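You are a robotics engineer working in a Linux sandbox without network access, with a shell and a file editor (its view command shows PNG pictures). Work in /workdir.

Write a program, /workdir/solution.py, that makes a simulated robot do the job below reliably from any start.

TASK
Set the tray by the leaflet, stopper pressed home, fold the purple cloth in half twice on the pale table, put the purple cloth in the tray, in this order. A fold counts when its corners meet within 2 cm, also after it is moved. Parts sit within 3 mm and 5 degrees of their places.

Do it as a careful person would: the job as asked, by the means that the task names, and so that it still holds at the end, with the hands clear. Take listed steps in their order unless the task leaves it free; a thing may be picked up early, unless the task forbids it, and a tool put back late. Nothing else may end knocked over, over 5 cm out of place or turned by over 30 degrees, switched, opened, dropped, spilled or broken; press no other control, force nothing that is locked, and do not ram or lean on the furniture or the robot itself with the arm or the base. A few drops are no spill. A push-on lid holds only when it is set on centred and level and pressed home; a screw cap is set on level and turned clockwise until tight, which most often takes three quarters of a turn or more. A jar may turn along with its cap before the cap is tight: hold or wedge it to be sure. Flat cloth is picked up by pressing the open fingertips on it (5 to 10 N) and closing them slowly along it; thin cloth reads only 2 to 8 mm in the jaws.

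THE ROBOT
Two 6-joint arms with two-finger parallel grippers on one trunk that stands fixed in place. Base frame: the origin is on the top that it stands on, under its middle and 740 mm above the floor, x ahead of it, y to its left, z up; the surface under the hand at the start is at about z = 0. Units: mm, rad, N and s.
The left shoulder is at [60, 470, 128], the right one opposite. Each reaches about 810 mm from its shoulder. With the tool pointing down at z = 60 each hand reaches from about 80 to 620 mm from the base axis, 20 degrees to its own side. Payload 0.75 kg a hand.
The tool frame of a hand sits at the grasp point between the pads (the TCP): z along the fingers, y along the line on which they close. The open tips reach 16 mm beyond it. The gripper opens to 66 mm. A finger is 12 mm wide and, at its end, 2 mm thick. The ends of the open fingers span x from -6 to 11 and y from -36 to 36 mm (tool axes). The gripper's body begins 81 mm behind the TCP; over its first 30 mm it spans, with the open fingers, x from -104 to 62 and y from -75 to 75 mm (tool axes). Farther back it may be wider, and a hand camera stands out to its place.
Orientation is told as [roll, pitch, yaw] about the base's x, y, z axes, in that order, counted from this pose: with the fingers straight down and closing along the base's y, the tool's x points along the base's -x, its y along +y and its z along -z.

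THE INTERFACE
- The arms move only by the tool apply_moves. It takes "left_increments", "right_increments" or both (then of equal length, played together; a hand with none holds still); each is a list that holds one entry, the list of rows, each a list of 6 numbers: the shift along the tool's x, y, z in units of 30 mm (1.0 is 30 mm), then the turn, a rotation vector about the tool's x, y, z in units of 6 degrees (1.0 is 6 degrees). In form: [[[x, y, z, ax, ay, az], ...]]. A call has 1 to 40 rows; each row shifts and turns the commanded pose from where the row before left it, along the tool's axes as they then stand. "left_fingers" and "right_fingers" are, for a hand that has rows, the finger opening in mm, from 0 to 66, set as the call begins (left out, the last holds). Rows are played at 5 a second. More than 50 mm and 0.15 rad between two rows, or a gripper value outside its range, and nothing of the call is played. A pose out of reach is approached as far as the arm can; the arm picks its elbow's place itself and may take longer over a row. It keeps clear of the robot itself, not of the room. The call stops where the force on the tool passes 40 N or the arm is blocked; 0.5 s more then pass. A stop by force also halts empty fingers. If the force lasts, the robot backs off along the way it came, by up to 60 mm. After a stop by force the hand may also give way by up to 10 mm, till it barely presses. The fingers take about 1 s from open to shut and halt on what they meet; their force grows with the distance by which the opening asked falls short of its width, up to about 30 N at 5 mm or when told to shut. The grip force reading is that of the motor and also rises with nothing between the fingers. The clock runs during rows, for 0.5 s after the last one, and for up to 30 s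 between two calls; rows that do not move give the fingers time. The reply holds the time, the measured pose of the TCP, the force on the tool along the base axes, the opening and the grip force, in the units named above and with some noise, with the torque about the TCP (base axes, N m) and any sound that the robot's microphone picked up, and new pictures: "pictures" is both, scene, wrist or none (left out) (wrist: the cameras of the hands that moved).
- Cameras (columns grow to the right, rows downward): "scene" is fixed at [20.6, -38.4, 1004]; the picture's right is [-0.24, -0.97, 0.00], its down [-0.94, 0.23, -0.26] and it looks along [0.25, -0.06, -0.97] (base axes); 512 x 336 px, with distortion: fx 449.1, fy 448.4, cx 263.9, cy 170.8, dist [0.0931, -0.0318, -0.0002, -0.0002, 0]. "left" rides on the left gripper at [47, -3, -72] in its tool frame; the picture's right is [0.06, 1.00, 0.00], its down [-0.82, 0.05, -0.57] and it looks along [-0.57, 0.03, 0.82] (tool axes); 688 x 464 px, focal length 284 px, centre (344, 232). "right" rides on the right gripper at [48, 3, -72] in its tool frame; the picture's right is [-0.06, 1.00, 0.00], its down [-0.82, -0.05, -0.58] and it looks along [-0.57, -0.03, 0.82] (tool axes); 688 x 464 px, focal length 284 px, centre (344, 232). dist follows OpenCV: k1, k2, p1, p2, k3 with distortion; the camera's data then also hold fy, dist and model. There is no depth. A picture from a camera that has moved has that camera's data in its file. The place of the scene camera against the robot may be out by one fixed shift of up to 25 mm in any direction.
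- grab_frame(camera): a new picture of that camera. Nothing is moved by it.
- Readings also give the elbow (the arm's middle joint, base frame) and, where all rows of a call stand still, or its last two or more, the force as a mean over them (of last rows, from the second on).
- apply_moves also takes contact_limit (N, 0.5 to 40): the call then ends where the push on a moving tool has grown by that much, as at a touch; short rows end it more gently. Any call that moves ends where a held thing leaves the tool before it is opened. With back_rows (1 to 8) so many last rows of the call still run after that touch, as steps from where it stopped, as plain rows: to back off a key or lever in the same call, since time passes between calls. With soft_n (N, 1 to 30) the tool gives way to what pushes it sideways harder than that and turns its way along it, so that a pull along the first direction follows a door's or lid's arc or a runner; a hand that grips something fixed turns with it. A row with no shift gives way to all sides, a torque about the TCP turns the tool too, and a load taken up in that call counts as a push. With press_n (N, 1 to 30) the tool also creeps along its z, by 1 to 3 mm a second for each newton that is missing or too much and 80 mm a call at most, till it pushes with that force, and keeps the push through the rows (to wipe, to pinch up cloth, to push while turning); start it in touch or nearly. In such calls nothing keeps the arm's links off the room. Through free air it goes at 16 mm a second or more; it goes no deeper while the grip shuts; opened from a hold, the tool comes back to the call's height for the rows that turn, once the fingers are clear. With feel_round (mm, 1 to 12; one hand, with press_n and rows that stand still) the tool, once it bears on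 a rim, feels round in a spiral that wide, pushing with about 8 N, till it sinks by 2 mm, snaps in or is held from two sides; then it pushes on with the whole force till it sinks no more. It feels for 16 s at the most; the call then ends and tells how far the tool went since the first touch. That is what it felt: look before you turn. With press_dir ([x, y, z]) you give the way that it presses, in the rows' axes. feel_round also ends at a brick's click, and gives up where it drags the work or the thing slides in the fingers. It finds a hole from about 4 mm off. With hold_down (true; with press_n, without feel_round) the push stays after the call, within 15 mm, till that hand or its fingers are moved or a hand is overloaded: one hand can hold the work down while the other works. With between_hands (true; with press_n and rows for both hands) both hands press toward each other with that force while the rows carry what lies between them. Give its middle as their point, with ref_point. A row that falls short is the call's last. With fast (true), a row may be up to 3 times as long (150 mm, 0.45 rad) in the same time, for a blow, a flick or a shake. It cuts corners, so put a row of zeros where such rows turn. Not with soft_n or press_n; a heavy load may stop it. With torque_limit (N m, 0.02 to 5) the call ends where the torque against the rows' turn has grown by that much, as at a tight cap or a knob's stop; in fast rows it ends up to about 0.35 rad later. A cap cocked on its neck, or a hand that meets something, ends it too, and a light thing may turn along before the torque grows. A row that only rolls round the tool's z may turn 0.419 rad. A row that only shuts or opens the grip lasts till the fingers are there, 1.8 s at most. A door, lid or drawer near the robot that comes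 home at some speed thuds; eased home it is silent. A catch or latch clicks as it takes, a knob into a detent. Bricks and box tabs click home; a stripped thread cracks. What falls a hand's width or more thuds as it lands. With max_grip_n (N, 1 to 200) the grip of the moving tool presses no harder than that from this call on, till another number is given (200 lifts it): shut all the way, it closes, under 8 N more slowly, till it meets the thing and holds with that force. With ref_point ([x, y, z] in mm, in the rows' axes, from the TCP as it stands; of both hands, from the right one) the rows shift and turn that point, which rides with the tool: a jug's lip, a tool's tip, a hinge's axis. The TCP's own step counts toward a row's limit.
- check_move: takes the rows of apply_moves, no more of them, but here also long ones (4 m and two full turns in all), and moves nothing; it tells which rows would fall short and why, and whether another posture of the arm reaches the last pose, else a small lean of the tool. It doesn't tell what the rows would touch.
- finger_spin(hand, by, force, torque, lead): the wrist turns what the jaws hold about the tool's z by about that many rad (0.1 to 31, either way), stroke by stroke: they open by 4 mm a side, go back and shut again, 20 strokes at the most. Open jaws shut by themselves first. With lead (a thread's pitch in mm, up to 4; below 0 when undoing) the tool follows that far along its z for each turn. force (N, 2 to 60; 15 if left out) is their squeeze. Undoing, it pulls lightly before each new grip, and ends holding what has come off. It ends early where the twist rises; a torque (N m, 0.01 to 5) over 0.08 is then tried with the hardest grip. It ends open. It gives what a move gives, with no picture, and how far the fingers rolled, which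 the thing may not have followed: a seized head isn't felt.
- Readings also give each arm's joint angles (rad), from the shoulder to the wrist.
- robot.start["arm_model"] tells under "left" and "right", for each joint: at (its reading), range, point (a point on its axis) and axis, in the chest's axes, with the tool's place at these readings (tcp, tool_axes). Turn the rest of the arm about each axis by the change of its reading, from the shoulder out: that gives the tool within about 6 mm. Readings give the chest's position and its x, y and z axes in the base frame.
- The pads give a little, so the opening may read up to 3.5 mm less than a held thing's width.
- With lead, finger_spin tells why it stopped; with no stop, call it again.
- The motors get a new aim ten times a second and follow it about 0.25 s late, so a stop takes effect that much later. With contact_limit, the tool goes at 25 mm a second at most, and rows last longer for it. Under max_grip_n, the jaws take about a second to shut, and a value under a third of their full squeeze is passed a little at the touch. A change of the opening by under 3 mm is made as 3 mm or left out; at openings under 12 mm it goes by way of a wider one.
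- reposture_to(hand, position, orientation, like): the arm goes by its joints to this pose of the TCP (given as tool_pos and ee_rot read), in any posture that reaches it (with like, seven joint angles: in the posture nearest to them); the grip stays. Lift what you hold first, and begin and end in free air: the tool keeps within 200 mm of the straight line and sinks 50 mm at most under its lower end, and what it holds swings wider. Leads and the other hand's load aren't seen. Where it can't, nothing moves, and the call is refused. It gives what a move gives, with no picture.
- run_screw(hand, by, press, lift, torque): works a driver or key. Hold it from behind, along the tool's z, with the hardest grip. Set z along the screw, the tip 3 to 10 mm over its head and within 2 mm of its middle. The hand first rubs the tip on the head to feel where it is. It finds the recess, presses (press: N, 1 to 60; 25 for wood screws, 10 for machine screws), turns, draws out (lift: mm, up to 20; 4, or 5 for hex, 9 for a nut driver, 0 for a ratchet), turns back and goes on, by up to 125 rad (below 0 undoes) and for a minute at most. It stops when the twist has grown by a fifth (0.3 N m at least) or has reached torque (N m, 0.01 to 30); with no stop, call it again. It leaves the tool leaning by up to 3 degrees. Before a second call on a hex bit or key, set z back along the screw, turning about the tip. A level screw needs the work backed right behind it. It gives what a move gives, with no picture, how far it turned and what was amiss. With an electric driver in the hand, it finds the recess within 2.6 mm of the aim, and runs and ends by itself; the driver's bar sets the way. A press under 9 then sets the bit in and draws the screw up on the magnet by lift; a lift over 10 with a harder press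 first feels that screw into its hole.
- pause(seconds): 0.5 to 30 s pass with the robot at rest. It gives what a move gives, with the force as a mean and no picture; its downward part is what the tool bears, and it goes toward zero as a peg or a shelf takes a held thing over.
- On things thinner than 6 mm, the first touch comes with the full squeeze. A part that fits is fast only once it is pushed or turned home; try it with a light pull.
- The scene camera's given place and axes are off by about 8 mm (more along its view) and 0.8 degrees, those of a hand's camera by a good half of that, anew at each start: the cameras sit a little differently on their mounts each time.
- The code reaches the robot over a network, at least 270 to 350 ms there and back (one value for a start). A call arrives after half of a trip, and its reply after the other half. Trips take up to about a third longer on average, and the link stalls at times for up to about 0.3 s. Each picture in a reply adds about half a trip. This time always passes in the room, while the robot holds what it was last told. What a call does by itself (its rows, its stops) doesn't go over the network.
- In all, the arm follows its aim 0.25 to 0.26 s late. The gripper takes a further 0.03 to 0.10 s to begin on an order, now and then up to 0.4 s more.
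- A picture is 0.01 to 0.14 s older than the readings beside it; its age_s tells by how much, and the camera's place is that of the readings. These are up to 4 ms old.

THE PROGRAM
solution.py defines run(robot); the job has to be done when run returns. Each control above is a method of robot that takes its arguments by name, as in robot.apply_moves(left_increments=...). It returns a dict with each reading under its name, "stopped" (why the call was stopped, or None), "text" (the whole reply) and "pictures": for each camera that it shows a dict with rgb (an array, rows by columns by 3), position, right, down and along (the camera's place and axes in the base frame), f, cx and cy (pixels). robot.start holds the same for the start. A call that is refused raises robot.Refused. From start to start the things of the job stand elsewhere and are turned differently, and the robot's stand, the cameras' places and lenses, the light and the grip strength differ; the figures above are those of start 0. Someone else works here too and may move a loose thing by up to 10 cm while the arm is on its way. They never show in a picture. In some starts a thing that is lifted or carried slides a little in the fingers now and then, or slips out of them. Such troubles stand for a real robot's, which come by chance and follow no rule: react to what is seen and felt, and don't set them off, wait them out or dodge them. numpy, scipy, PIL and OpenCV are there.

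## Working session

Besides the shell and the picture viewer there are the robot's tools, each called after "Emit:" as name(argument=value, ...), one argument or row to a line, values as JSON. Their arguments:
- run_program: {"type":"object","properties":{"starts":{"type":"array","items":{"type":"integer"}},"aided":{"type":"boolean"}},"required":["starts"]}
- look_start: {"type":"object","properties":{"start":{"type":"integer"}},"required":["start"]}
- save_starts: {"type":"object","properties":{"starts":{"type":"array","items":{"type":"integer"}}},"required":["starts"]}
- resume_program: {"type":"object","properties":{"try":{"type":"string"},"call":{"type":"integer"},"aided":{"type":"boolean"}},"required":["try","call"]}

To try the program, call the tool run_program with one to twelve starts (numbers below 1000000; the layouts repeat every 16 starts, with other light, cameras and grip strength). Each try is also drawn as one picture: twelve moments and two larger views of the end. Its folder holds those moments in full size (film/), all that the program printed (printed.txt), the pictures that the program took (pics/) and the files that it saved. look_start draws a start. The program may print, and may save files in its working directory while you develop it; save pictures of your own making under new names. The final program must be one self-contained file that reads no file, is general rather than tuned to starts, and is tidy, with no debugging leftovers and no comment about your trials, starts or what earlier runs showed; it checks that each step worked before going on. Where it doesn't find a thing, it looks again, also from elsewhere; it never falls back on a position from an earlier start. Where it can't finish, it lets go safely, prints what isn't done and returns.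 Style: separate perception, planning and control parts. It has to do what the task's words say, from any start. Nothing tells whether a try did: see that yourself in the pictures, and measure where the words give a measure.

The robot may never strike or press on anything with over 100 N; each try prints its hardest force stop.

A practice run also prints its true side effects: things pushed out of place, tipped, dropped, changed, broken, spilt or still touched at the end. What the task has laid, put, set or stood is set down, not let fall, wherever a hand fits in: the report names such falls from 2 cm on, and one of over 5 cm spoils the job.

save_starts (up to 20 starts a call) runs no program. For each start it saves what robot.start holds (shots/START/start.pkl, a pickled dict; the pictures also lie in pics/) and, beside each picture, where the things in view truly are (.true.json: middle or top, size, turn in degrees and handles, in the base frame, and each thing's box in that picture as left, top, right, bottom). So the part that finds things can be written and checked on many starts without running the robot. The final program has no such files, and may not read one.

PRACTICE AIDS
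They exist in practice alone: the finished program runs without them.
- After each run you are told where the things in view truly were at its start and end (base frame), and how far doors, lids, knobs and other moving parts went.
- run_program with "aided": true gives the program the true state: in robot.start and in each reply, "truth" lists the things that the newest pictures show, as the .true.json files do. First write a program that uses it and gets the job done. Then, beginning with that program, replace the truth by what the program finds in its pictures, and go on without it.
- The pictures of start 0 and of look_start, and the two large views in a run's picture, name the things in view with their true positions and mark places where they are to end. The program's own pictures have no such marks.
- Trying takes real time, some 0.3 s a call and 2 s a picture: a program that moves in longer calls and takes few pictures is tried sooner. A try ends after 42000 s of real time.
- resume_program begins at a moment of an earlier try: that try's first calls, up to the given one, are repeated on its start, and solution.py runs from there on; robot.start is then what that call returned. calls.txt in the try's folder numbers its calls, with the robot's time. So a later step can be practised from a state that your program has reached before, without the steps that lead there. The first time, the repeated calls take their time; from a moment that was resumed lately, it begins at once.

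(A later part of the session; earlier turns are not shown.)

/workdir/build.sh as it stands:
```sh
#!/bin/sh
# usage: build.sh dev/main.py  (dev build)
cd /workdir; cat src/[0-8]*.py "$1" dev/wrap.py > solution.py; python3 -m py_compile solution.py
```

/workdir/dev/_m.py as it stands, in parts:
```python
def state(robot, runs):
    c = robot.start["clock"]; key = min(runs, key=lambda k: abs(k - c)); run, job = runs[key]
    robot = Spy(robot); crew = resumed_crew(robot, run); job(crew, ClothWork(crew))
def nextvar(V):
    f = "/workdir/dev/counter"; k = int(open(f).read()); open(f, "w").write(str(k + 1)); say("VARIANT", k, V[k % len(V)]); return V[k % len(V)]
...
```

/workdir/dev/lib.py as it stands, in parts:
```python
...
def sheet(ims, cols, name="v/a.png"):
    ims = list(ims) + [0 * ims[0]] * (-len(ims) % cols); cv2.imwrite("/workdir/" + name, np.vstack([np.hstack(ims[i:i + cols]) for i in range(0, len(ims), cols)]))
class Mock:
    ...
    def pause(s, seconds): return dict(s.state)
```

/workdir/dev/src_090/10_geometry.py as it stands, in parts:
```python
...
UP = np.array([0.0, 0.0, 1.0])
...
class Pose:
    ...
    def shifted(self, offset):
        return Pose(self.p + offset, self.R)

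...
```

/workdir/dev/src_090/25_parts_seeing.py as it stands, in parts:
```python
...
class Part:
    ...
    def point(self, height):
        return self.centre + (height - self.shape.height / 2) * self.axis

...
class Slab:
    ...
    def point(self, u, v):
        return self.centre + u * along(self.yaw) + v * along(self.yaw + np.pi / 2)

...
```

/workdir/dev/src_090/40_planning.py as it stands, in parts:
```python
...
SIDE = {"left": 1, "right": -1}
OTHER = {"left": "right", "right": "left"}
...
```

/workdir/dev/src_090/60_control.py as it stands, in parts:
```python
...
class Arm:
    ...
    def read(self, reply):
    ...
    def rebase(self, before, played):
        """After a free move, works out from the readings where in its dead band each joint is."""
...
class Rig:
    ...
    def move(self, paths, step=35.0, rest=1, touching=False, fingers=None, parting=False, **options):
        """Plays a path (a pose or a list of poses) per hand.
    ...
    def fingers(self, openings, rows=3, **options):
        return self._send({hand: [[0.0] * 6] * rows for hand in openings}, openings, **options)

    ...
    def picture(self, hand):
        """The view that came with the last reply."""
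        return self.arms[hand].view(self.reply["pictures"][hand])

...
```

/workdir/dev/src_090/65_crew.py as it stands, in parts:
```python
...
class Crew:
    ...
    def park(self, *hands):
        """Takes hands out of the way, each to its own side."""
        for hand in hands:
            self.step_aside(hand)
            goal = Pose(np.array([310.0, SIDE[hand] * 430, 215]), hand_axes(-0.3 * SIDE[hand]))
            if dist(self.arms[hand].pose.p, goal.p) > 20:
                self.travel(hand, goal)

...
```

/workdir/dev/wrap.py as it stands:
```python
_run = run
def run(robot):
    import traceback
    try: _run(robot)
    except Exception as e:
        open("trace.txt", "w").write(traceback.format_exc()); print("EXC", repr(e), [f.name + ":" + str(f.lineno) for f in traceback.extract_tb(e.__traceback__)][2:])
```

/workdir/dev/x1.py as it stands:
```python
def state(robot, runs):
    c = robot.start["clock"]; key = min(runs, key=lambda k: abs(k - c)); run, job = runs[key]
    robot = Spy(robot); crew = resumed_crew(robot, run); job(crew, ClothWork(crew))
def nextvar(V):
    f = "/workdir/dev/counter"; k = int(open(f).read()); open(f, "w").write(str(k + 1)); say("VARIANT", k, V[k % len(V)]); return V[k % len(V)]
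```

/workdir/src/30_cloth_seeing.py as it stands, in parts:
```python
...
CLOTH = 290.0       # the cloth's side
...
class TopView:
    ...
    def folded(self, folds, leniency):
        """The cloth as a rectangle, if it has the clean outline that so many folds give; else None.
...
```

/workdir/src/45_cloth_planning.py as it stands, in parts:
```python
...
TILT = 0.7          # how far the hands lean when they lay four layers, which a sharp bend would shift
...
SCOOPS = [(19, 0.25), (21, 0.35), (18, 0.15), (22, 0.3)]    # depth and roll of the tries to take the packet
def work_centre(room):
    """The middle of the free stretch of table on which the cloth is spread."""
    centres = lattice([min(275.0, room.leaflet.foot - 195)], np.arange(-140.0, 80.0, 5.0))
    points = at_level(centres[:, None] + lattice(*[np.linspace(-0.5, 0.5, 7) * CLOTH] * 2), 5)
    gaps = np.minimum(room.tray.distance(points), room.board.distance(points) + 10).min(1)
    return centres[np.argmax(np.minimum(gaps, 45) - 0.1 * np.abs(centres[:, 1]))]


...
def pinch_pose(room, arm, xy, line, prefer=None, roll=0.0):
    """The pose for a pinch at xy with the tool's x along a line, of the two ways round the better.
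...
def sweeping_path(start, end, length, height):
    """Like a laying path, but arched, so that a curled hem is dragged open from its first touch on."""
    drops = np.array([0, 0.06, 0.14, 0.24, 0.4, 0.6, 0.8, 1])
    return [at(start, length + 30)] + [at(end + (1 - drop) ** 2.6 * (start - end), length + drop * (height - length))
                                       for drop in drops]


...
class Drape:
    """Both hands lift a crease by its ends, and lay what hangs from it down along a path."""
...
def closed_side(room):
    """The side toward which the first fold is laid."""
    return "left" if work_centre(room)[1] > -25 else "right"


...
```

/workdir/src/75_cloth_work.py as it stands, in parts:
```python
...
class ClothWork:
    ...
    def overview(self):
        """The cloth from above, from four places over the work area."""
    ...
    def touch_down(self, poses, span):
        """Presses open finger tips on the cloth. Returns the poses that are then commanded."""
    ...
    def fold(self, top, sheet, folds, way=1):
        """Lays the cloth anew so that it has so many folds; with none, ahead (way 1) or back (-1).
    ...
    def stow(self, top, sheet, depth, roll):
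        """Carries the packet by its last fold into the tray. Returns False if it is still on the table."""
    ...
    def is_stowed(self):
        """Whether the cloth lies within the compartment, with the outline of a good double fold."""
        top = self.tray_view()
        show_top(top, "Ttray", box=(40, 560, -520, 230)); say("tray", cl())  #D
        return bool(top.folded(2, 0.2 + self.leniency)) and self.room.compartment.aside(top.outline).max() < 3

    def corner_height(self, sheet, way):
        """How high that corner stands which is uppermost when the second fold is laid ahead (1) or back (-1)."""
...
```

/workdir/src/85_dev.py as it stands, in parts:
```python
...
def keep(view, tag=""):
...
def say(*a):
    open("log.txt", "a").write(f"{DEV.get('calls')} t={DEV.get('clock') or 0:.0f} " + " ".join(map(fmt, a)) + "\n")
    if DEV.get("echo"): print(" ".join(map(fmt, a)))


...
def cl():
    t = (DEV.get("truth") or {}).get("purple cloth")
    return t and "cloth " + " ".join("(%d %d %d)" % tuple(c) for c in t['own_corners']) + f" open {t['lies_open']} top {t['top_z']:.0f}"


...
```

```bash
cd /workdir && cat src/60_control.py
```

```text
# =============================================================================
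# Control: the two arms
# =============================================================================

class Arm:
    """One arm: its calibration, its latest readings and the pose it is commanded to."""

    def __init__(self, name, start):
        self.name = name
        self.chain = Chain(start["arm_model"][name], np.array(start["chest position"]))
        self.offsets = np.zeros(6)
        self.cast = (0.0, 0.0)
        self.read(start)
        picture = start["pictures"][name]
        axes = Rotation.from_matrix(np.c_[picture["right"], picture["down"], picture["along"]])
        self.nominal_mount = self.pose.inverse() @ Pose(np.array(picture["position"], float),
                                                        axes.as_matrix())
        self.mount = self.nominal_mount
        self.drag = np.zeros(6)
        self.command = self.command_for(self.q, self.drag)
        self.goal = self.pose
        self.shut = False

    def read(self, reply):
        axes = Rotation.from_euler("xyz", reply[self.name + "_ee_rot"]).as_matrix() @ TOOL_DOWN
        q = self.chain.inverse(Pose(np.array(reply[self.name + "_tool_pos"], float), axes))
        told = np.array(reply[self.name + "_joint angles"])[Chain.JOINTS]
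        self.q = q if q is not None and np.abs(q - told).max() < 0.02 else told
        self.opening = reply[self.name + "_opening"]
        self.grip = reply[self.name + "_finger_force"]
        self.force = np.array(reply.get(self.name + "_mean force",
                                        reply[self.name + "_wrist_force"]))

    @property
    def pose(self):
        return self.chain.forward(self.q + self.offsets)

    @property
    def tips(self):
        return self.pose.apply(TIPS)

    def joints_for(self, pose):
        q = self.chain.inverse(pose)
        return None if q is None else q - self.offsets

    def margin(self, pose):
        """How far a pose is from the arm's limits, and from reaching out of the mapped space, in rad."""
        q = self.joints_for(pose)
        if q is None:
            return -1.0
        elbow = self.chain.links(q)[2][2] - self.chain.shoulder
        outside = elbow[1] * np.sign(self.chain.shoulder[1])
        widest = np.abs(pose.apply(HAND_BODY)[:, 1]).max() - abs(self.chain.shoulder[1])
        return min(self.chain.margin(q), min(70 - outside, elbow[0] + 170, 190 - widest) / 300)

    def bearing(self, point):
        """The heading from the shoulder to a point."""
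        return heading(np.asarray(point)[:2] - self.chain.shoulder[:2])

    def lag(self, q):
        """How far the joints trail their command: by the arm's weight, and by friction."""
        _, axes, points = self.chain.links(q)
        outward = np.cross(axes[1], UP)
        upper, fore = (points[2] - points[1]) @ outward, (points[4] - points[2]) @ outward
        load = (2.2 * upper + 1.3 * fore) / 1000
        return (np.array([0, -22 * load, -0.02 * fore, 0, 0, 0]) / 1000,
                np.array([2.3, 8.7 + 11 * abs(load), 7.5, 2.5, 3.3, 3.5]) / 1000)

    def command_for(self, q, drag):
        sag, friction = self.lag(q)
        return q + sag + drag * friction

    def commands_for(self, poses):
        """Joint commands along a path, each leading by the friction that it has to overcome."""
        commands, drag, last = [], self.drag.copy(), self.q.copy()
        for pose in poses:
            q = self.joints_for(pose)
            if q is None or self.chain.margin(q) < 0.0 or self.margin(pose) < -0.05:
                raise Setback(f"the {self.name} hand cannot reach {np.round(pose.p)}")
            moves = np.abs(q - last) > 0.0007
            drag[moves], last[moves] = np.sign(q - last)[moves], q[moves]
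            commands.append(self.command_for(q, drag))
        return commands

    def rows_for(self, commands):
        rows, last = [], self.chain.forward(self.command)
        for command in commands:
            pose = self.chain.forward(command)
            step = last.inverse() @ pose
            rows.append([*map(float, step.p / 30), *map(float, turn_vector(step.R) / np.radians(6))])
            last = pose
        return rows

    def rebase(self, before, played):
        """After a free move, works out from the readings where in its dead band each joint is."""
        if played:
            change = played[-1] - played[max(len(played) - 3, 0)] if len(played) > 2 else 0 * before
            moved = self.q - before
            sag, friction = self.lag(self.q)
            lag = (played[-1] - self.q - sag) / friction
            sliding = (np.abs(moved) > np.where(lag * moved > 0, 0.0015, 0.004)) & (change * moved >= 0)
            self.drag = np.where(sliding, np.sign(moved), np.clip(lag, -1, 1))
        else:
            self.drag = np.zeros(6)
        self.command = self.command_for(self.q, self.drag)

    def view(self, picture):
        centre = np.array([picture["cx"], picture["cy"]]) - 0.5
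        return View(self.name, picture["rgb"], picture["f"], centre, self.pose @ self.mount,
                    self.pose, self.q, self.opening, self.cast)

    def corrected(self, view):
        """An earlier view with its poses and colours by the present calibration."""
        tool = self.chain.forward(view.q + self.offsets)
        return replace(view, tool=tool, camera=tool @ self.mount, cast=self.cast)


class Rig:
    """Moves the arms along paths of true tool poses and takes their pictures."""

    MAX_ROWS = 40

    def __init__(self, robot):
        self.robot = robot
        self.arms = {hand: Arm(hand, robot.start) for hand in HANDS}
        self.reply = robot.start
        self.sounds = []

    def _sample(self, paths, step):
        """Cuts the hands' paths into rows that are played together."""
        poses = {hand: [] for hand in paths}
        last = {hand: self.arms[hand].pose for hand in paths}
        for k in range(max(map(len, paths.values()))):
            goals = {hand: path[min(k, len(path) - 1)] for hand, path in paths.items()}
            count = int(np.ceil(max(
                max(dist(last[hand].p, goal.p) / step,
                    between(self.arms[hand], last[hand], goal, 1)[1] / 0.125, 0.1)
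                for hand, goal in goals.items())))
            for hand, goal in goals.items():
                poses[hand] += [between(self.arms[hand], last[hand], goal, (i + 1) / count)[0]
                                for i in range(count)]
            last = goals
        return poses

    def _keep_apart(self, poses):
        """Refuses rows that would bring the hands together."""
        count = len(next(iter(poses.values())))
        tracks = [[arm.pose] + poses.get(hand, [arm.pose] * count) for hand, arm in self.arms.items()]
        gaps = [cdist(left.apply(HAND_BODY), right.apply(HAND_BODY)).min() for left, right in zip(*tracks)]
        if min(gaps) < min(12, gaps[0] - 4):
            raise Setback("the hands would meet")

    def _within_row_limits(self, commands):
        """Splits the rows that the allowance for friction has made too long."""
        result = {hand: [self.arms[hand].command] for hand in commands}
        for row in zip(*commands.values()):
            parts = 1
            for hand, command in zip(commands, row):
                chain = self.arms[hand].chain
                step = chain.forward(result[hand][-1]).inverse() @ chain.forward(command)
                size = max(np.linalg.norm(step.p) / 48, np.linalg.norm(turn_vector(step.R)) / 0.145)
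                parts = max(parts, int(np.ceil(size)))
            for hand, command in zip(commands, row):
                result[hand] += list(np.linspace(result[hand][-1], command, parts + 1)[1:])
        return {hand: list_[1:] for hand, list_ in result.items()}

    def _send(self, rows, fingers=None, **options):
        for hand in rows:
            options[hand + "_increments"] = [rows[hand]]
            if fingers and hand in fingers:
                options[hand + "_fingers"] = float(fingers[hand])
                self.arms[hand].shut = fingers[hand] == 0
        self.reply = self.robot.apply_moves(**options)
        for arm in self.arms.values():
            arm.read(self.reply)
        self.sounds += [line for line in self.reply["text"].splitlines() if "heard" in line]
        return self.reply["stopped"] or ("out of reach" if "out of reach" in self.reply["text"]
                                         else None)

    def _back_up(self, starts, poses):
        """Goes back some rows along paths on which an arm has been blocked."""
        ways = {}
        for hand, path in poses.items():
            here, path = self.arms[hand].pose.apply(HAND_BODY), [starts[hand]] + path
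            row = np.argmin([np.abs(pose.apply(HAND_BODY) - here).max() for pose in path])
            ways[hand] = path[row::-1][:12]
        self.move(ways, touching=True, parting=True)

    def move(self, paths, step=35.0, rest=1, touching=False, fingers=None, parting=False, **options):
        """Plays a path (a pose or a list of poses) per hand.

        A move that is meant to touch returns why it stopped, if it did; any other must not stop.
        """
        paths = {hand: path if isinstance(path, list) else [path] for hand, path in paths.items()}
        starts, poses = {hand: self.arms[hand].pose for hand in paths}, self._sample(paths, step)
        if not parting:
            self._keep_apart(poses)
        commands = {hand: self.arms[hand].commands_for(poses[hand]) for hand in poses}
        commands = {hand: list_ + list_[-1:] * rest
                    for hand, list_ in self._within_row_limits(commands).items()}
        for first in range(0, len(next(iter(commands.values()))), self.MAX_ROWS):
            part = {hand: list_[first:first + self.MAX_ROWS] for hand, list_ in commands.items()}
            before = {hand: self.arms[hand].q for hand in part}
            stop = self._send({hand: self.arms[hand].rows_for(part[hand]) for hand in part},
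                              fingers, **options)
            for hand in part:
                arm = self.arms[hand]
                arm.goal, arm.command = paths[hand][-1], part[hand][-1]
                if stop or not touching:
                    arm.rebase(before[hand], None if stop else part[hand][:len(part[hand]) - rest])
            if stop and not touching:
                if "blocked" in stop:
                    self._back_up(starts, poses)
                raise Setback(f"a move was cut short: {stop}")
            if stop:
                return stop
        return None

    def settle(self, goals, tolerance=0.8, tries=4):
        """Nudges the hands until they are where they should be."""
        for _ in range(tries):
            off = {hand: goal for hand, goal in goals.items()
                   if dist(self.arms[hand].pose.p, goal.p) > tolerance}
            if not off:
                return
            self.move(off)

    def fingers(self, openings, rows=3, **options):
        return self._send({hand: [[0.0] * 6] * rows for hand in openings}, openings, **options)

    def press(self, hand, force, rows=15):
        """Pushes along the fingers with a force, for a few seconds."""
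        self._send({hand: [[0.0] * 6] * rows}, press_n=force)
        self.arms[hand].rebase(None, None)

    def picture(self, hand):
        """The view that came with the last reply."""
        return self.arms[hand].view(self.reply["pictures"][hand])

    def look(self, hand):
        return self.arms[hand].view(self.robot.grab_frame(camera=hand)["pictures"][hand])
```

```bash
cd /workdir && cat > dev/x14.py <<'EOF'
def iron(w, top, sheet, spans, row=48):
    far = closed_side(w.room); side = -SIDE[far]; h = OTHER[far]
    w.crew.park(far)
    for way in (1, -1):
        xy = sheet.point(way * (sheet.size[0] / 2 - 12), side * (sheet.size[1] / 2 - row))
        pose = pinch_pose(w.room, w.arms[h], xy, sheet.yaw)[0]
        w.touch_down({h: pose}, spans[0]); say("down", w.arms[h].force[2], cl())
        for span in spans[1:]:
            w.rig.fingers({h: span}, rows=2, pictures="wrist"); keep(w.rig.picture(h), "iron"); say("iron", w.arms[h].opening, cl())
        w.rig.move({h: pose.shifted(30 * UP)}, step=10, touching=True)
        w.arms[h].rebase(None, None)
    w.crew.park(h)
    top = w.overview(); top.folded(1, 1); return top
def job(crew, w):
    top = w.overview(); w.fold(top, top.opened, 1); top = w.overview(); top.folded(1, 1)
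    top = iron(w, top, top.strip, [44, 44], 32)
    top = iron(w, top, top.strip, [48, 36, 48])
    top = iron(w, top, top.strip, [48, 24, 48])
def run(robot):
    state(robot, {854: ("090_start147", job), 1451: ("090_start154", job)})
EOF
cat dev/x1.py dev/x14.py > dev/_m.py; ./build.sh dev/_m.py
```

```text
(no output)
```

Emit:
resume_program(
  try="090_start147",
  call=335,
  aided=true,
)

```text
start 147: the program ran to its end; ended at 1044 s after 78 calls; force stops 0; side effects: none; picture: runs/094_start147/film.png
truly, at the start (base frame, mm): compress tray middle [347.0, -368.0, 11.0], turned -87.0 degrees; teal flask middle [365.0, 183.0, 44.0], turned 147.0 degrees; dipping bowl middle [443.0, 32.0, 21.0], turned 80.0 degrees; cork stopper middle [338.0, 238.0, 21.0], turned -93.0 degrees; purple cloth middle [350.0, 4.0, 19.0], its own corners [[378.0, 50.0, 1.0], [365.0, -74.0, 1.0], [311.0, 62.0, 22.0], [327.0, 128.0, 2.0]], 23% lying open; pale table top [335.0, -60.0, 0.0], turned -90.0 degrees; tray top [344.0, -323.0, 8.0], turned -87.0 degrees; small board middle [328.0, 239.0, 10.0], turned -93.0 degrees; leaflet middle [616.0, -51.0, 133.0], turned -92.0 degrees; yellow t-shirt middle [323.0, 445.0, 35.0], its own corners (two of the hem, then the upper outer ends) [[262.0, 443.0, 2.0], [320.0, 448.0, 1.0], [357.0, 352.0, 1.0], [280.0, 516.0, 1.0]], the middle of its top edge [407.0, 431.0, 2.0], 19% lying open
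truly, at the end (base frame, mm): compress tray middle [347.0, -368.0, 11.0], turned -87.0 degrees; teal flask middle [405.0, -467.0, 44.0], turned 87.0 degrees; dipping bowl middle [308.0, -472.0, 29.0], turned 7.0 degrees; cork stopper middle [405.0, -467.0, 81.0], turned 164.0 degrees; purple cloth middle [275.0, 38.0, 2.0], its own corners [[132.0, -22.0, 15.0], [127.0, -24.0, 1.0], [419.0, -33.0, 1.0], [418.0, -31.0, 12.0]], 49% lying open; pale table top [335.0, -60.0, 0.0], turned -90.0 degrees; tray top [344.0, -323.0, 8.0], turned -87.0 degrees; small board middle [327.0, 240.0, 10.0], turned -93.0 degrees; leaflet middle [616.0, -51.0, 133.0], turned -92.0 degrees; yellow t-shirt middle [323.0, 445.0, 35.0], its own corners (two of the hem, then the upper outer ends) [[262.0, 443.0, 2.0], [320.0, 448.0, 1.0], [357.0, 352.0, 1.0], [280.0, 516.0, 1.0]], the middle of its top edge [407.0, 431.0, 2.0], 19% lying open
```

```bash
cd /workdir && cat runs/094_start147/log.txt | cut -c1-220; cat dev/pic.py
```

```text
2 t=858 overview cloth (398 -150 1) (187 -130 13) (214 162 1) (410 130 2) open 0.8 top 31
2 t=858 opened [316 2.6] [241 296] -5 0.725 [21.5 6.2 4.4 -1.7] 1.78 3.92 2.46
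5 t=867 changed 0
13 t=880 pinch (left right) 44 (([0.7 -0.5 1.4] 7.1) ([0.7 0.8 1.5] 12.1)) 4.4 (2 2) (2 1.8)
14 t=888 holding ((left 2 29.8) (right 2 27.1))
14 t=888 hung 1 1 [411 -91 179] cloth (135 -108 46) (138 -65 45) (428 -84 51) (423 -115 63) open 0.12 top 195
16 t=894 holding ((left 2 28.9) (right 2 27.4))
16 t=894 laid 1 1 [412 95 4.7] cloth (128 -22 17) (124 -24 1) (418 -35 1) (417 -27 16) open 0.48 top 20
22 t=907 overview cloth (129 -22 17) (124 -24 1) (418 -35 1) (417 -27 16) open 0.5 top 17
22 t=907 sheet 1 [273 36] [9.0 -2.0] -2.01 0.921 [-1.9 0.8 4.4 3.6] [1.3 2.6 3.4 1.9] TRUE pairs 17 17 max 294
28 t=923 down 14 cloth (129 -22 17) (124 -24 1) (418 -33 0) (417 -33 1) open 0.5 top 17
29 t=924 iron 44 cloth (129 -22 17) (124 -24 1) (418 -33 0) (417 -33 1) open 0.5 top 17
34 t=934 down 9.6 cloth (126 -24 1) (124 -23 0) (417 -35 1) (416 -32 12) open 0.5 top 14
35 t=935 iron 44 cloth (126 -24 1) (124 -23 0) (417 -35 1) (416 -32 12) open 0.5 top 14
39 t=949 overview cloth (128 -25 12) (124 -24 1) (417 -35 1) (416 -32 12) open 0.5 top 14
39 t=949 sheet 1 [273 36] [8.0 -1.0] -2.01 0.942 [-2.2 -0.1 4.0 3.3] [1.3 2.6 3.1 1.7] TRUE pairs 11 12 max 293
45 t=964 down 7.3 cloth (128 -25 12) (124 -24 1) (417 -35 1) (415 -30 14) open 0.5 top 14
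46 t=966 iron 36.3 cloth (128 -24 12) (124 -24 1) (418 -27 5) (417 -28 8) open 0.49 top 13
47 t=967 iron 48 cloth (128 -24 12) (124 -24 1) (418 -35 1) (416 -32 13) open 0.5 top 13
52 t=977 down 9.2 cloth (127 -22 10) (124 -23 0) (418 -36 1) (416 -33 12) open 0.5 top 14
53 t=979 iron 36.3 cloth (127 -14 10) (124 -15 0) (418 -36 1) (416 -33 12) open 0.49 top 14
54 t=981 iron 48 cloth (126 -19 9) (123 -20 0) (418 -36 1) (416 -33 12) open 0.5 top 14
58 t=995 overview cloth (128 -21 16) (123 -23 1) (418 -36 1) (416 -33 12) open 0.5 top 16
58 t=995 sheet 1 [274 37] [8.0 -1.0] -2.29 0.94 [-1.4 0.4 3.7 3.6] [1.4 2.8 3.2 1.5] TRUE pairs 12 16 max 295
64 t=1010 down 9.9 cloth (129 -21 16) (123 -23 1) (418 -34 2) (416 -32 13) open 0.5 top 16
65 t=1013 iron 24.2 cloth (132 -21 16) (127 -23 1) (420 -18 5) (418 -19 11) open 0.48 top 16
66 t=1015 iron 48 cloth (132 -21 16) (127 -23 1) (417 -33 1) (416 -30 12) open 0.49 top 16
72 t=1026 down 8.5 cloth (130 -22 10) (127 -23 0) (419 -33 1) (418 -31 11) open 0.49 top 14
73 t=1028 iron 24 cloth (130 -8 10) (126 -9 0) (419 -33 1) (418 -31 12) open 0.48 top 17
74 t=1030 iron 47.7 cloth (130 -22 9) (126 -22 0) (419 -33 1) (418 -31 12) open 0.49 top 14
78 t=1044 overview cloth (132 -22 15) (127 -24 1) (419 -33 1) (418 -31 12) open 0.49 top 15
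78 t=1044 sheet 1 [276 37] [5.5 0.0] -2.01 0.906 [-2.2 1.5 4.0 4.3] [1.7 2.9 4.3 2.0] TRUE pairs 11 15 max 292
# usage: pic.py cols scale crop(x0,y0,x1,y1|-) RUN:word[:offsets] ... : kept pictures at the log lines that hold a word
import sys,glob,pickle,cv2,numpy as np
cols,sc=int(sys.argv[1]),float(sys.argv[2]); ims=[]
for a in sys.argv[4:]:
    run,word,*off=a.split(':'); d='runs/'+run.replace('s','_start'); vs=pickle.load(open(d+'/views.pkl','rb'))
    for l in open(d+'/log.txt'):
        w=l.split()
        if len(w)>2 and (w[2]==word or w[0]==word):
            t=float(w[1][2:]); k=max(i for i,v in enumerate(vs) if v['clock']<=t+.6)
            for o in (eval(off[0]) if off else [0]):
                im=cv2.imread(f"{d}/{vs[k+o]['name']}.png")
                if sys.argv[3]!='-': x0,y0,x1,y1=eval(sys.argv[3]); im=im[y0:y1,x0:x1]
                im=cv2.resize(im,None,fx=sc,fy=sc,interpolation=cv2.INTER_AREA if sc<1 else cv2.INTER_CUBIC); cv2.putText(im,f"{run} {w[0]} {vs[k+o]['name']}",(2,im.shape[0]-4),0,.4,(0,255,0),1); ims.append(im)
            if w[0]==word: break
ims+=[0*ims[0]]*(-len(ims)%cols)
cv2.imwrite('v/a.png',np.vstack([np.hstack(ims[i:i+cols]) for i in range(0,len(ims),cols)]))
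```

```bash
cd /workdir && cat dev/hts.py | head -30; python3 dev/hts.py 2>&1 | tail -70 | cut -c1-200
```

```text
import glob,re,numpy as np,sys
C=lambda l:np.array([[int(v) for v in m] for m in re.findall(r'\((-?\d+) (-?\d+) (-?\d+)\)',l)])
R={0:[],1:[]};F={0:[],1:[]}
for d in sorted(glob.glob('/workdir/runs/*')):
    try: L=open(d+'/log.txt').read().split('\n')
    except: continue
    if d.split('/')[-1]<sys.argv[1]: continue
    for i,l in enumerate(L):
        w=l.split()
        if len(w)>3 and w[2]=='hung' and w[3]=='1' and 'cloth' in l:
            ov=[x for x in L[:i] if ' overview ' in x]; nx=[x for x in L[i:i+12] if ' overview ' in x]
            if not nx or not ov: continue
            o=C(ov[-1]); c=C(nx[0]); order=np.argsort(o[:,0])
            for k in order[2:]: R[k%2].append(c[k,2])
            for k in order[:2]: F[k%2].append(o[k,2])
for k in R: print('flap corner type',k,sorted(int(v) for v in R[k]))
for k in R: print('free corner before, type',k,sorted(int(v) for v in F[k]))
Traceback (most recent call last):
  File "/workdir/dev/hts.py", line 7, in <module>
    if d.split('/')[-1]<sys.argv[1]: continue
                        ~~~~~~~~^^^
IndexError: list index out of range
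```

```bash
cd /workdir && python3 - <<'EOF'
s=open('dev/x14.py').read()
i=s.index("    top = iron(w, top, top.strip, [44, 44], 32)"); j=s.index("def run")
s=s[:i]+'''    top = iron(w, top, top.strip, [38, 31, 38], 26)
    top = iron(w, top, top.strip, [38, 24, 38], 26)
    top = iron(w, top, top.strip, [38, 14, 38], 26)
'''+s[j:]
open('dev/x14.py','w').write(s)
EOF
cat dev/x1.py dev/x14.py > dev/_m.py; ./build.sh dev/_m.py
```

```text
(no output)
```

Emit:
resume_program(
  try="090_start147",
  call=335,
  aided=true,
)

```text
start 147: the program ran to its end; ended at 1055 s after 80 calls; force stops 0; side effects: none; picture: runs/095_start147/film.png
truly, at the start (base frame, mm): compress tray middle [347.0, -368.0, 11.0], turned -87.0 degrees; teal flask middle [365.0, 183.0, 44.0], turned 147.0 degrees; dipping bowl middle [443.0, 32.0, 21.0], turned 80.0 degrees; cork stopper middle [338.0, 238.0, 21.0], turned -93.0 degrees; purple cloth middle [350.0, 4.0, 19.0], its own corners [[378.0, 50.0, 1.0], [365.0, -74.0, 1.0], [311.0, 62.0, 22.0], [327.0, 128.0, 2.0]], 23% lying open; pale table top [335.0, -60.0, 0.0], turned -90.0 degrees; tray top [344.0, -323.0, 8.0], turned -87.0 degrees; small board middle [328.0, 239.0, 10.0], turned -93.0 degrees; leaflet middle [616.0, -51.0, 133.0], turned -92.0 degrees; yellow t-shirt middle [323.0, 445.0, 35.0], its own corners (two of the hem, then the upper outer ends) [[262.0, 443.0, 2.0], [320.0, 448.0, 1.0], [357.0, 352.0, 1.0], [280.0, 516.0, 1.0]], the middle of its top edge [407.0, 431.0, 2.0], 19% lying open
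truly, at the end (base frame, mm): compress tray middle [347.0, -368.0, 11.0], turned -87.0 degrees; teal flask middle [405.0, -467.0, 44.0], turned 87.0 degrees; dipping bowl middle [308.0, -472.0, 29.0], turned 7.0 degrees; cork stopper middle [405.0, -467.0, 81.0], turned 164.0 degrees; purple cloth middle [272.0, 35.0, 2.0], its own corners [[123.0, -27.0, 8.0], [122.0, -25.0, 1.0], [418.0, -37.0, 2.0], [414.0, -27.0, 13.0]], 50% lying open; pale table top [335.0, -60.0, 0.0], turned -90.0 degrees; tray top [344.0, -323.0, 8.0], turned -87.0 degrees; small board middle [327.0, 240.0, 10.0], turned -93.0 degrees; leaflet middle [616.0, -51.0, 133.0], turned -92.0 degrees; yellow t-shirt middle [323.0, 445.0, 35.0], its own corners (two of the hem, then the upper outer ends) [[262.0, 443.0, 2.0], [320.0, 448.0, 1.0], [357.0, 352.0, 1.0], [280.0, 516.0, 1.0]], the middle of its top edge [407.0, 431.0, 2.0], 19% lying open
```

```bash
cd /workdir && sed -n '9,$p' runs/095_start147/log.txt | cut -c1-170
```

```text
21 t=915 overview cloth (127 -23 17) (122 -27 1) (417 -32 1) (415 -24 16) open 0.49 top 17
21 t=915 sheet 1 [271 36] [7.0 1.0] -1.15 0.882 [-1.2 1.1 3.6 3.5] [2.0 4.4 2.8 1.7] TRUE pairs 17 17 max 295
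27 t=930 down 9.5 cloth (127 -23 17) (122 -27 1) (418 -32 1) (416 -21 17) open 0.49 top 17
28 t=931 iron 31 cloth (127 -23 17) (122 -26 1) (417 -35 1) (415 -24 18) open 0.5 top 18
29 t=933 iron 37.8 cloth (127 -23 17) (122 -27 1) (418 -33 1) (416 -22 17) open 0.5 top 17
35 t=944 down 8.1 cloth (124 -27 1) (122 -27 0) (417 -34 1) (415 -26 16) open 0.5 top 16
36 t=946 iron 31.2 cloth (124 -23 1) (122 -24 0) (417 -34 1) (415 -26 16) open 0.49 top 16
37 t=948 iron 37.8 cloth (124 -27 1) (122 -27 0) (417 -35 1) (415 -26 16) open 0.5 top 16
41 t=961 overview cloth (125 -28 10) (122 -27 1) (417 -34 1) (415 -26 16) open 0.5 top 16
41 t=961 sheet 1 [271 36] [8.5 0.5] -1.58 0.928 [-1.1 1.2 3.7 4.0] [1.7 3.0 2.8 2.0] TRUE pairs 10 17 max 295
47 t=976 down 6.6 cloth (125 -28 10) (122 -27 1) (417 -35 1) (415 -25 17) open 0.5 top 17
48 t=978 iron 24 cloth (125 -27 10) (122 -27 1) (414 -40 3) (412 -22 18) open 0.5 top 18
49 t=980 iron 37.8 cloth (125 -27 10) (122 -27 1) (417 -35 1) (415 -24 16) open 0.49 top 16
54 t=990 down 12.1 cloth (125 -27 1) (122 -26 0) (416 -36 1) (414 -27 15) open 0.49 top 15
55 t=992 iron 24.2 cloth (125 -20 1) (122 -22 0) (416 -36 1) (414 -26 15) open 0.49 top 15
56 t=994 iron 37.4 cloth (124 -27 1) (122 -27 0) (416 -36 1) (414 -26 15) open 0.49 top 15
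60 t=1007 overview cloth (124 -27 9) (122 -26 1) (416 -36 1) (414 -26 15) open 0.49 top 15
60 t=1007 sheet 1 [271 35] [8.0 0.0] -1.72 0.925 [-1.0 1.4 4.3 3.9] [1.6 3.0 3.1 1.5] TRUE pairs 8 17 max 294
66 t=1022 down 12.4 cloth (124 -27 9) (122 -26 1) (416 -36 1) (415 -24 16) open 0.49 top 16
67 t=1025 iron 15 cloth (124 -27 9) (122 -25 1) (414 -46 3) (409 -18 16) open 0.5 top 21
68 t=1026 iron 37.8 cloth (125 -27 9) (123 -26 1) (419 -37 1) (415 -25 14) open 0.51 top 17
74 t=1038 down 14.5 cloth (124 -26 1) (123 -25 0) (418 -37 2) (415 -27 13) open 0.5 top 17
75 t=1040 iron 13.2 cloth (124 -14 1) (123 -21 0) (418 -37 2) (413 -28 13) open 0.49 top 16
76 t=1042 iron 37.4 cloth (124 -26 1) (123 -25 0) (418 -37 2) (414 -27 13) open 0.5 top 16
80 t=1055 overview cloth (123 -27 8) (122 -25 1) (418 -37 2) (414 -27 13) open 0.5 top 16
80 t=1055 sheet 1 [272 34] [9.0 -1.0] -1.72 0.892 [-1.3 2.7 5.1 3.4] [1.9 3.6 3.3 1.8] TRUE pairs 7 15 max 296
```

```bash
cd /workdir && python3 - <<'EOF'
s=open('dev/x14.py').read()
s=s.replace("row=48):","row=48, wait=0):").replace("        for span in spans[1:]:","        if wait: w.rig.robot.pause(seconds=wait)\n        for span in spans[1:]:")
i=s.index("    top = iron(w, top, top.strip, [38, 31, 38], 26)"); j=s.index("def run")
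s=s[:i]+'''    top = iron(w, top, top.strip, [36, 36], 34, 25)
    w.fold(top, top.strip, 2); top = w.overview(); sheet = top.folded(2, 3)
    if sheet: w.corner_height(sheet, 1); w.stow(top, sheet, *SCOOPS[0]); w.is_stowed()
'''+s[j:]
open('dev/x14.py','w').write(s)
EOF
cat dev/x1.py dev/x14.py > dev/_m.py; ./build.sh dev/_m.py
```

```text
(no output)
```

Emit:
resume_program(
  try="090_start147",
  call=335,
  aided=true,
)

```text
start 147: the program ran to its end; ended at 1147 s after 93 calls; force stops 0; side effects: none; picture: runs/096_start147/film.png
truly, at the start (base frame, mm): compress tray middle [347.0, -368.0, 11.0], turned -87.0 degrees; teal flask middle [365.0, 183.0, 44.0], turned 147.0 degrees; dipping bowl middle [443.0, 32.0, 21.0], turned 80.0 degrees; cork stopper middle [338.0, 238.0, 21.0], turned -93.0 degrees; purple cloth middle [350.0, 4.0, 19.0], its own corners [[378.0, 50.0, 1.0], [365.0, -74.0, 1.0], [311.0, 62.0, 22.0], [327.0, 128.0, 2.0]], 23% lying open; pale table top [335.0, -60.0, 0.0], turned -90.0 degrees; tray top [344.0, -323.0, 8.0], turned -87.0 degrees; small board middle [328.0, 239.0, 10.0], turned -93.0 degrees; leaflet middle [616.0, -51.0, 133.0], turned -92.0 degrees; yellow t-shirt middle [323.0, 445.0, 35.0], its own corners (two of the hem, then the upper outer ends) [[262.0, 443.0, 2.0], [320.0, 448.0, 1.0], [357.0, 352.0, 1.0], [280.0, 516.0, 1.0]], the middle of its top edge [407.0, 431.0, 2.0], 19% lying open
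truly, at the end (base frame, mm): compress tray middle [347.0, -368.0, 11.0], turned -87.0 degrees; teal flask middle [405.0, -467.0, 44.0], turned 87.0 degrees; dipping bowl middle [308.0, -472.0, 29.0], turned 7.0 degrees; cork stopper middle [405.0, -467.0, 81.0], turned 164.0 degrees; purple cloth middle [241.0, -14.0, 3.0], its own corners [[177.0, -81.0, 15.0], [169.0, -79.0, 1.0], [170.0, -82.0, 1.0], [190.0, -68.0, 1.0]], 26% lying open; pale table top [335.0, -60.0, 0.0], turned -90.0 degrees; tray top [344.0, -323.0, 8.0], turned -87.0 degrees; yellow t-shirt middle [323.0, 445.0, 35.0], its own corners (two of the hem, then the upper outer ends) [[262.0, 443.0, 2.0], [320.0, 448.0, 1.0], [357.0, 352.0, 1.0], [280.0, 516.0, 1.0]], the middle of its top edge [407.0, 431.0, 2.0], 19% lying open; small board middle [327.0, 240.0, 10.0], turned -93.0 degrees; leaflet middle [616.0, -51.0, 133.0], turned -92.0 degrees
```

```bash
cd /workdir && sed -n '9,$p' runs/096_start147/log.txt | cut -c1-170; python3 dev/hts.py 080
```

```text
19 t=912 overview cloth (128 -23 17) (124 -25 1) (418 -33 1) (416 -26 16) open 0.5 top 17
19 t=912 sheet 1 [272 36] [8.5 -1.5] -1.58 0.916 [-1.7 1.2 4.7 3.2] [1.2 3.1 3.1 1.9] TRUE pairs 17 17 max 294
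25 t=928 down 9.3 cloth (128 -23 17) (124 -25 1) (419 -32 0) (416 -34 4) open 0.5 top 17
27 t=954 iron 36.1 cloth (128 -23 17) (124 -25 1) (419 -32 0) (416 -34 4) open 0.5 top 17
32 t=965 down 10 cloth (126 -25 1) (125 -25 0) (418 -33 1) (416 -32 11) open 0.5 top 13
34 t=992 iron 36.1 cloth (126 -25 1) (125 -25 0) (418 -33 1) (416 -32 11) open 0.5 top 13
38 t=1006 overview cloth (127 -25 12) (124 -25 1) (418 -33 1) (417 -32 11) open 0.5 top 13
38 t=1006 sheet 1 [273 36] [8.5 -1.0] -1.72 0.925 [-1.5 0.7 4.1 3.6] [1.6 3.1 3.3 1.4] TRUE pairs 10 11 max 294
41 t=1023 changed 0
47 t=1038 pinch (left) 50 (([2.2 -2.5 2.9] 9)) 8 (5.1) (3.5)
50 t=1043 tent 3.5 56.1 cloth (142 3 13) (138 2 1) (409 -9 1) (407 -7 11) open 0.44 top 62
52 t=1045 tent 3.5 29.9 cloth (142 3 13) (138 2 1) (408 -7 1) (406 -5 11) open 0.43 top 63
54 t=1046 tent 3.5 12.1 cloth (143 3 13) (139 2 1) (407 -7 1) (405 -5 11) open 0.43 top 66
56 t=1052 tent 3.5 12.1 cloth (145 3 13) (140 2 1) (405 -3 1) (403 -1 11) open 0.42 top 72
58 t=1054 tent 3.5 4.2 cloth (149 3 13) (144 2 1) (394 -7 1) (391 -5 11) open 0.4 top 75
61 t=1064 holding ((left 3.5 4.1) (right 4.2 6))
61 t=1064 hung 2 1 [124 48 158] cloth (106 -75 27) (134 -75 20) (136 -79 21) (155 -70 27) open 0.07 top 173
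63 t=1070 holding ((left 3.5 4.4) (right 4.4 6.6))
63 t=1070 laid 2 1 [313 47 10.0] cloth (184 -81 15) (177 -80 1) (178 -82 1) (198 -67 1) open 0.25 top 20
68 t=1084 overview cloth (184 -81 15) (177 -80 1) (178 -82 1) (198 -67 1) open 0.25 top 17
68 t=1084 sheet 2 [252 -12.9] [7.5 5.5] -1.58 0.944 [5.6 4.1 4.2 2.3] [1.5 3.0 2.1 2.3] TRUE pairs 2 15 max 25
70 t=1094 HEIGHT 8.53 1 cloth (184 -81 15) (177 -80 1) (178 -82 1) (198 -67 1) open 0.25 top 17
73 t=1108 changed 0
81 t=1119 step 21.6 [3.8 1.7 1.7] [9.3 8.3 12.0]
82 t=1120 step 15.8 [4.6 0.8 2.0] [10.5 10.4 1.6]
86 t=1125 scooped 0 TRUE pairs 3 16 max 24 cloth (177 -81 15) (169 -79 1) (170 -82 1) (190 -68 1) open 0.26 top 18
93 t=1146 tray cloth (177 -81 15) (169 -79 1) (170 -82 1) (190 -68 1) open 0.26 top 18
93 t=1146 sheet 2 [243 -14.2] [2.5 13.0] 0.286 0.727 [12.3 -1.4 3.9 -0.2] [14.0 3.5 6.1 3.1] TRUE pairs 3 16 max 24
flap corner type 0 [1, 1, 1, 1, 2, 3, 7, 14, 16, 16, 17, 17, 17, 18, 18, 18, 18, 18, 34]
flap corner type 1 [1, 1, 1, 3, 7, 8, 9, 9, 10, 15, 16, 16, 16, 16, 16, 16, 17, 18, 22]
free corner before, type 0 [1, 1, 1, 1, 1, 1, 1, 1, 1, 1, 1, 1, 1, 1, 1, 1, 2, 6, 9]
free corner before, type 1 [1, 1, 1, 1, 1, 1, 1, 1, 3, 3, 9, 10, 13, 13, 13, 13, 13, 13, 13]
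```

```bash
cd /workdir && sed -n '370,378p' runs/096_start147/calls.txt | cut -c1-100; cat > dev/x15.py <<'EOF'
_plan = plan_drape
def variant(a, b, L=CLOTH / 2 - 8):
    global plan_drape
    def plan_drape(room, folds, way):
        if folds != 2: return _plan(room, folds, way)
        c = work_centre(room)
        return Drape(sweeping_path(c - (a, 0), c + (b, 0), L, 12), np.pi / 2, TILT)
def job2(crew, w):
    variant(*nextvar([(170, 50), (150, 20)]))
    top = w.overview(); top.folded(1, 1)
    w.fold(top, top.strip, 2); top = w.overview(); sheet = top.folded(2, 3)
def run(robot):
    state(robot, {1006: ("090_start147", job2)})
EOF
echo 0 > dev/counter; cat dev/x1.py dev/x15.py > dev/_m.py; ./build.sh dev/_m.py
```

```text
370 993.7 s apply_moves
371 999.7 s apply_moves
372 1003.1 s apply_moves
373 1005.5 s apply_moves
374 1013.8 s apply_moves
375 1021.2 s apply_moves
376 1023.0 s apply_moves
377 1025.2 s apply_moves
378 1026.6 s apply_moves
```

Emit:
resume_program(
  try="096_start147",
  call=373,
  aided=true,
)

```text
start 147: the program ran to its end; ended at 1094 s after 34 calls; force stops 0; side effects: none; picture: runs/097_start147/film.png
truly, at the start (base frame, mm): compress tray middle [347.0, -368.0, 11.0], turned -87.0 degrees; teal flask middle [365.0, 183.0, 44.0], turned 147.0 degrees; dipping bowl middle [443.0, 32.0, 21.0], turned 80.0 degrees; cork stopper middle [338.0, 238.0, 21.0], turned -93.0 degrees; purple cloth middle [350.0, 4.0, 19.0], its own corners [[378.0, 50.0, 1.0], [365.0, -74.0, 1.0], [311.0, 62.0, 22.0], [327.0, 128.0, 2.0]], 23% lying open; pale table top [335.0, -60.0, 0.0], turned -90.0 degrees; tray top [344.0, -323.0, 8.0], turned -87.0 degrees; small board middle [328.0, 239.0, 10.0], turned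 -93.0 degrees; leaflet middle [616.0, -51.0, 133.0], turned -92.0 degrees; yellow t-shirt middle [323.0, 445.0, 35.0], its own corners (two of the hem, then the upper outer ends) [[262.0, 443.0, 2.0], [320.0, 448.0, 1.0], [357.0, 352.0, 1.0], [280.0, 516.0, 1.0]], the middle of its top edge [407.0, 431.0, 2.0], 19% lying open
truly, at the end (base frame, mm): compress tray middle [347.0, -368.0, 11.0], turned -87.0 degrees; teal flask middle [405.0, -467.0, 44.0], turned 87.0 degrees; dipping bowl middle [308.0, -472.0, 29.0], turned 7.0 degrees; cork stopper middle [405.0, -467.0, 81.0], turned 164.0 degrees; purple cloth middle [280.0, -18.0, 3.0], its own corners [[217.0, -88.0, 16.0], [209.0, -85.0, 2.0], [211.0, -88.0, 1.0], [217.0, -89.0, 1.0]], 27% lying open; pale table top [335.0, -60.0, 0.0], turned -90.0 degrees; tray top [344.0, -323.0, 8.0], turned -87.0 degrees; small board middle [327.0, 240.0, 10.0], turned -93.0 degrees; leaflet middle [616.0, -51.0, 133.0], turned -92.0 degrees; yellow t-shirt middle [323.0, 445.0, 35.0], its own corners (two of the hem, then the upper outer ends) [[262.0, 443.0, 2.0], [320.0, 448.0, 1.0], [357.0, 352.0, 1.0], [280.0, 516.0, 1.0]], the middle of its top edge [407.0, 431.0, 2.0], 19% lying open
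```

```bash
cd /workdir && cat runs/097_start147/log.txt | cut -c1-170
```

```text
None t=1006 VARIANT 0 (170 50)
2 t=1010 overview cloth (127 -25 12) (124 -25 1) (418 -33 1) (417 -32 11) open 0.5 top 13
2 t=1010 sheet 1 [272 36] [8.5 -1.0] -1.72 0.92 [-1.7 0.8 4.5 4.1] [1.4 3.1 3.1 1.3] TRUE pairs 10 11 max 294
5 t=1028 changed 0
13 t=1044 pinch (left) 50 (([1.4 -1.6 2.8] 11.8)) 7.8 (4.4) (3.3)
16 t=1050 tent 3.3 56.1 cloth (140 1 13) (135 0 1) (409 -10 1) (407 -7 11) open 0.44 top 59
18 t=1051 tent 3.3 29.9 cloth (140 1 13) (136 0 1) (409 -9 1) (407 -6 11) open 0.44 top 62
20 t=1053 tent 3.3 12.1 cloth (141 1 13) (137 0 1) (408 -7 1) (406 -5 11) open 0.43 top 64
22 t=1058 tent 3.3 12.1 cloth (142 2 13) (138 1 1) (407 -5 1) (405 -3 11) open 0.43 top 69
24 t=1060 tent 3.3 4 cloth (145 1 13) (141 0 1) (401 -5 1) (398 -3 12) open 0.41 top 71
27 t=1071 holding ((left 3.3 6.1) (right 4 5.6))
27 t=1071 hung 2 1 [105 47 165] cloth (83 -81 38) (110 -79 29) (112 -81 27) (131 -77 34) open 0.07 top 180
29 t=1078 holding ((left 3.3 6.3) (right 3.7 5))
29 t=1078 laid 2 1 [342 47 5.8] cloth (217 -88 16) (209 -85 2) (211 -88 1) (217 -89 1) open 0.26 top 21
34 t=1094 overview cloth (217 -88 16) (209 -85 2) (211 -88 1) (217 -89 1) open 0.27 top 19
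34 t=1094 sheet 2 [282 -16.7] [8.0 5.5] 1 0.938 [4.9 5.1 5.4 4.0] [1.6 2.9 1.9 1.9] TRUE pairs 4 6 max 16
```

```bash
cd /workdir && python3 - <<'EOF'
s=open('dev/x15.py').read()
s=s.replace('''sheet = top.folded(2, 3)
''','''sheet = top.folded(2, 3)
    w.corner_height(sheet, 1)
    far = closed_side(w.room); side = -SIDE[far]; h = OTHER[far]
    xy = sheet.point(-(sheet.size[0] / 2 - 16), side * (sheet.size[1] / 2 - 34))
    pose = pinch_pose(w.room, w.arms[h], xy, sheet.yaw)[0]
    w.touch_down({h: pose}, 36); say("down", w.arms[h].force[2], cl())
    w.rig.move({h: pose.shifted(30 * UP)}, step=10, touching=True); w.arms[h].rebase(None, None)
    w.crew.park(h); top = w.overview(); sheet = top.folded(2, 3); w.corner_height(sheet, 1)
    w.stow(top, sheet, *SCOOPS[0]); w.is_stowed()
''')
open('dev/x15.py','w').write(s)
EOF
echo 0 > dev/counter; cat dev/x1.py dev/x15.py > dev/_m.py; ./build.sh dev/_m.py
```

```text
(no output)
```

Emit:
resume_program(
  try="096_start147",
  call=354,
  aided=true,
)

```text
start 147: the program ran to its end; ended at 1105 s after 69 calls; force stops 0; side effects: none; picture: runs/098_start147/film.png
truly, at the start (base frame, mm): compress tray middle [347.0, -368.0, 11.0], turned -87.0 degrees; teal flask middle [365.0, 183.0, 44.0], turned 147.0 degrees; dipping bowl middle [443.0, 32.0, 21.0], turned 80.0 degrees; cork stopper middle [338.0, 238.0, 21.0], turned -93.0 degrees; purple cloth middle [350.0, 4.0, 19.0], its own corners [[378.0, 50.0, 1.0], [365.0, -74.0, 1.0], [311.0, 62.0, 22.0], [327.0, 128.0, 2.0]], 23% lying open; pale table top [335.0, -60.0, 0.0], turned -90.0 degrees; tray top [344.0, -323.0, 8.0], turned -87.0 degrees; small board middle [328.0, 239.0, 10.0], turned -93.0 degrees; leaflet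 middle [616.0, -51.0, 133.0], turned -92.0 degrees; yellow t-shirt middle [323.0, 445.0, 35.0], its own corners (two of the hem, then the upper outer ends) [[262.0, 443.0, 2.0], [320.0, 448.0, 1.0], [357.0, 352.0, 1.0], [280.0, 516.0, 1.0]], the middle of its top edge [407.0, 431.0, 2.0], 19% lying open
truly, at the end (base frame, mm): compress tray middle [347.0, -368.0, 11.0], turned -87.0 degrees; teal flask middle [405.0, -467.0, 44.0], turned 87.0 degrees; dipping bowl middle [308.0, -472.0, 29.0], turned 7.0 degrees; cork stopper middle [405.0, -467.0, 81.0], turned 164.0 degrees; purple cloth middle [346.0, -313.0, 11.0], its own corners [[283.0, -245.0, 24.0], [281.0, -239.0, 10.0], [274.0, -242.0, 9.0], [274.0, -249.0, 9.0]], 26% lying open; pale table top [335.0, -60.0, 0.0], turned -90.0 degrees; tray top [344.0, -323.0, 8.0], turned -87.0 degrees; yellow t-shirt middle [323.0, 445.0, 35.0], its own corners (two of the hem, then the upper outer ends) [[262.0, 443.0, 2.0], [320.0, 448.0, 1.0], [357.0, 352.0, 1.0], [280.0, 516.0, 1.0]], the middle of its top edge [407.0, 431.0, 2.0], 19% lying open; small board middle [327.0, 240.0, 10.0], turned -93.0 degrees; leaflet middle [616.0, -51.0, 133.0], turned -92.0 degrees
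```

```bash
cd /workdir && grep -v " tent " runs/098_start147/log.txt | cut -c1-170
```

```text
None t=912 VARIANT 0 (170 50)
2 t=917 overview cloth (128 -23 17) (124 -25 1) (418 -33 1) (416 -26 16) open 0.5 top 17
2 t=917 sheet 1 [273 36] [8.0 -1.5] -1.58 0.913 [-2.0 0.8 3.5 3.9] [1.5 3.7 2.6 1.8] TRUE pairs 17 17 max 294
5 t=934 changed 0
10 t=948 pinch (left) 50 (([0.6 -1.8 3.0] 9.9)) 7.9 (3.7) (3.3)
24 t=974 holding ((left 3.3 5.7) (right 2.9 28.9))
24 t=974 hung 2 1 [104 48 166] cloth (81 -63 37) (112 -67 26) (116 -74 26) (137 -63 37) open 0.08 top 181
26 t=982 holding ((left 3.3 5.5) (right 2.9 29.8))
26 t=982 laid 2 1 [343 46 9.9] cloth (213 -69 20) (206 -71 2) (208 -79 1) (232 -66 1) open 0.25 top 22
31 t=997 overview cloth (214 -68 20) (206 -72 2) (208 -79 1) (232 -66 1) open 0.26 top 20
31 t=997 sheet 2 [284 -10.7] [7.0 5.0] -2.44 0.939 [5.4 4.0 3.0 6.5] [1.8 3.3 2.9 1.5] TRUE pairs 7 20 max 27
33 t=1006 HEIGHT 0 1 cloth (214 -68 20) (206 -72 2) (208 -79 1) (232 -66 1) open 0.26 top 20
39 t=1024 down 14.7 cloth (211 -71 2) (205 -71 1) (208 -78 0) (232 -65 0) open 0.26 top 15
43 t=1037 overview cloth (212 -70 15) (205 -71 2) (208 -78 1) (232 -65 1) open 0.26 top 15
43 t=1037 sheet 2 [284 -10.5] [6.5 5.5] -2.56 0.947 [4.6 3.7 3.0 6.8] [2.4 3.1 2.0 1.9] TRUE pairs 8 15 max 28
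45 t=1047 HEIGHT 1.92 1 cloth (212 -70 15) (205 -71 2) (208 -78 1) (232 -65 1) open 0.26 top 15
48 t=1061 changed 0
54 t=1069 step 22.2 [4.1 -0.6 2.0] [13.2 11.5 2.1]
55 t=1070 step 16.5 [1.6 -0.9 2.1] [12.4 12.0 1.9]
59 t=1076 scooped 2.4 TRUE pairs 8 17 max 28 cloth (217 -71 16) (208 -71 1) (211 -78 1) (235 -65 1) open 0.25 top 26
61 t=1086 holding ((right 2.4 29.1))
62 t=1086 over TRUE pairs 7 8 max 18 cloth (283 -246 24) (281 -239 10) (274 -242 9) (274 -249 9) open 0.25 top 29
69 t=1105 tray cloth (283 -245 24) (281 -239 10) (274 -242 9) (274 -249 9) open 0.26 top 24
69 t=1105 sheet 2 [348 -317] [4.5 4.0] -1.15 0.953 [3.5 4.6 2.9 3.0] [2.3 1.4 2.2 2.6] TRUE pairs 7 8 max 18
```

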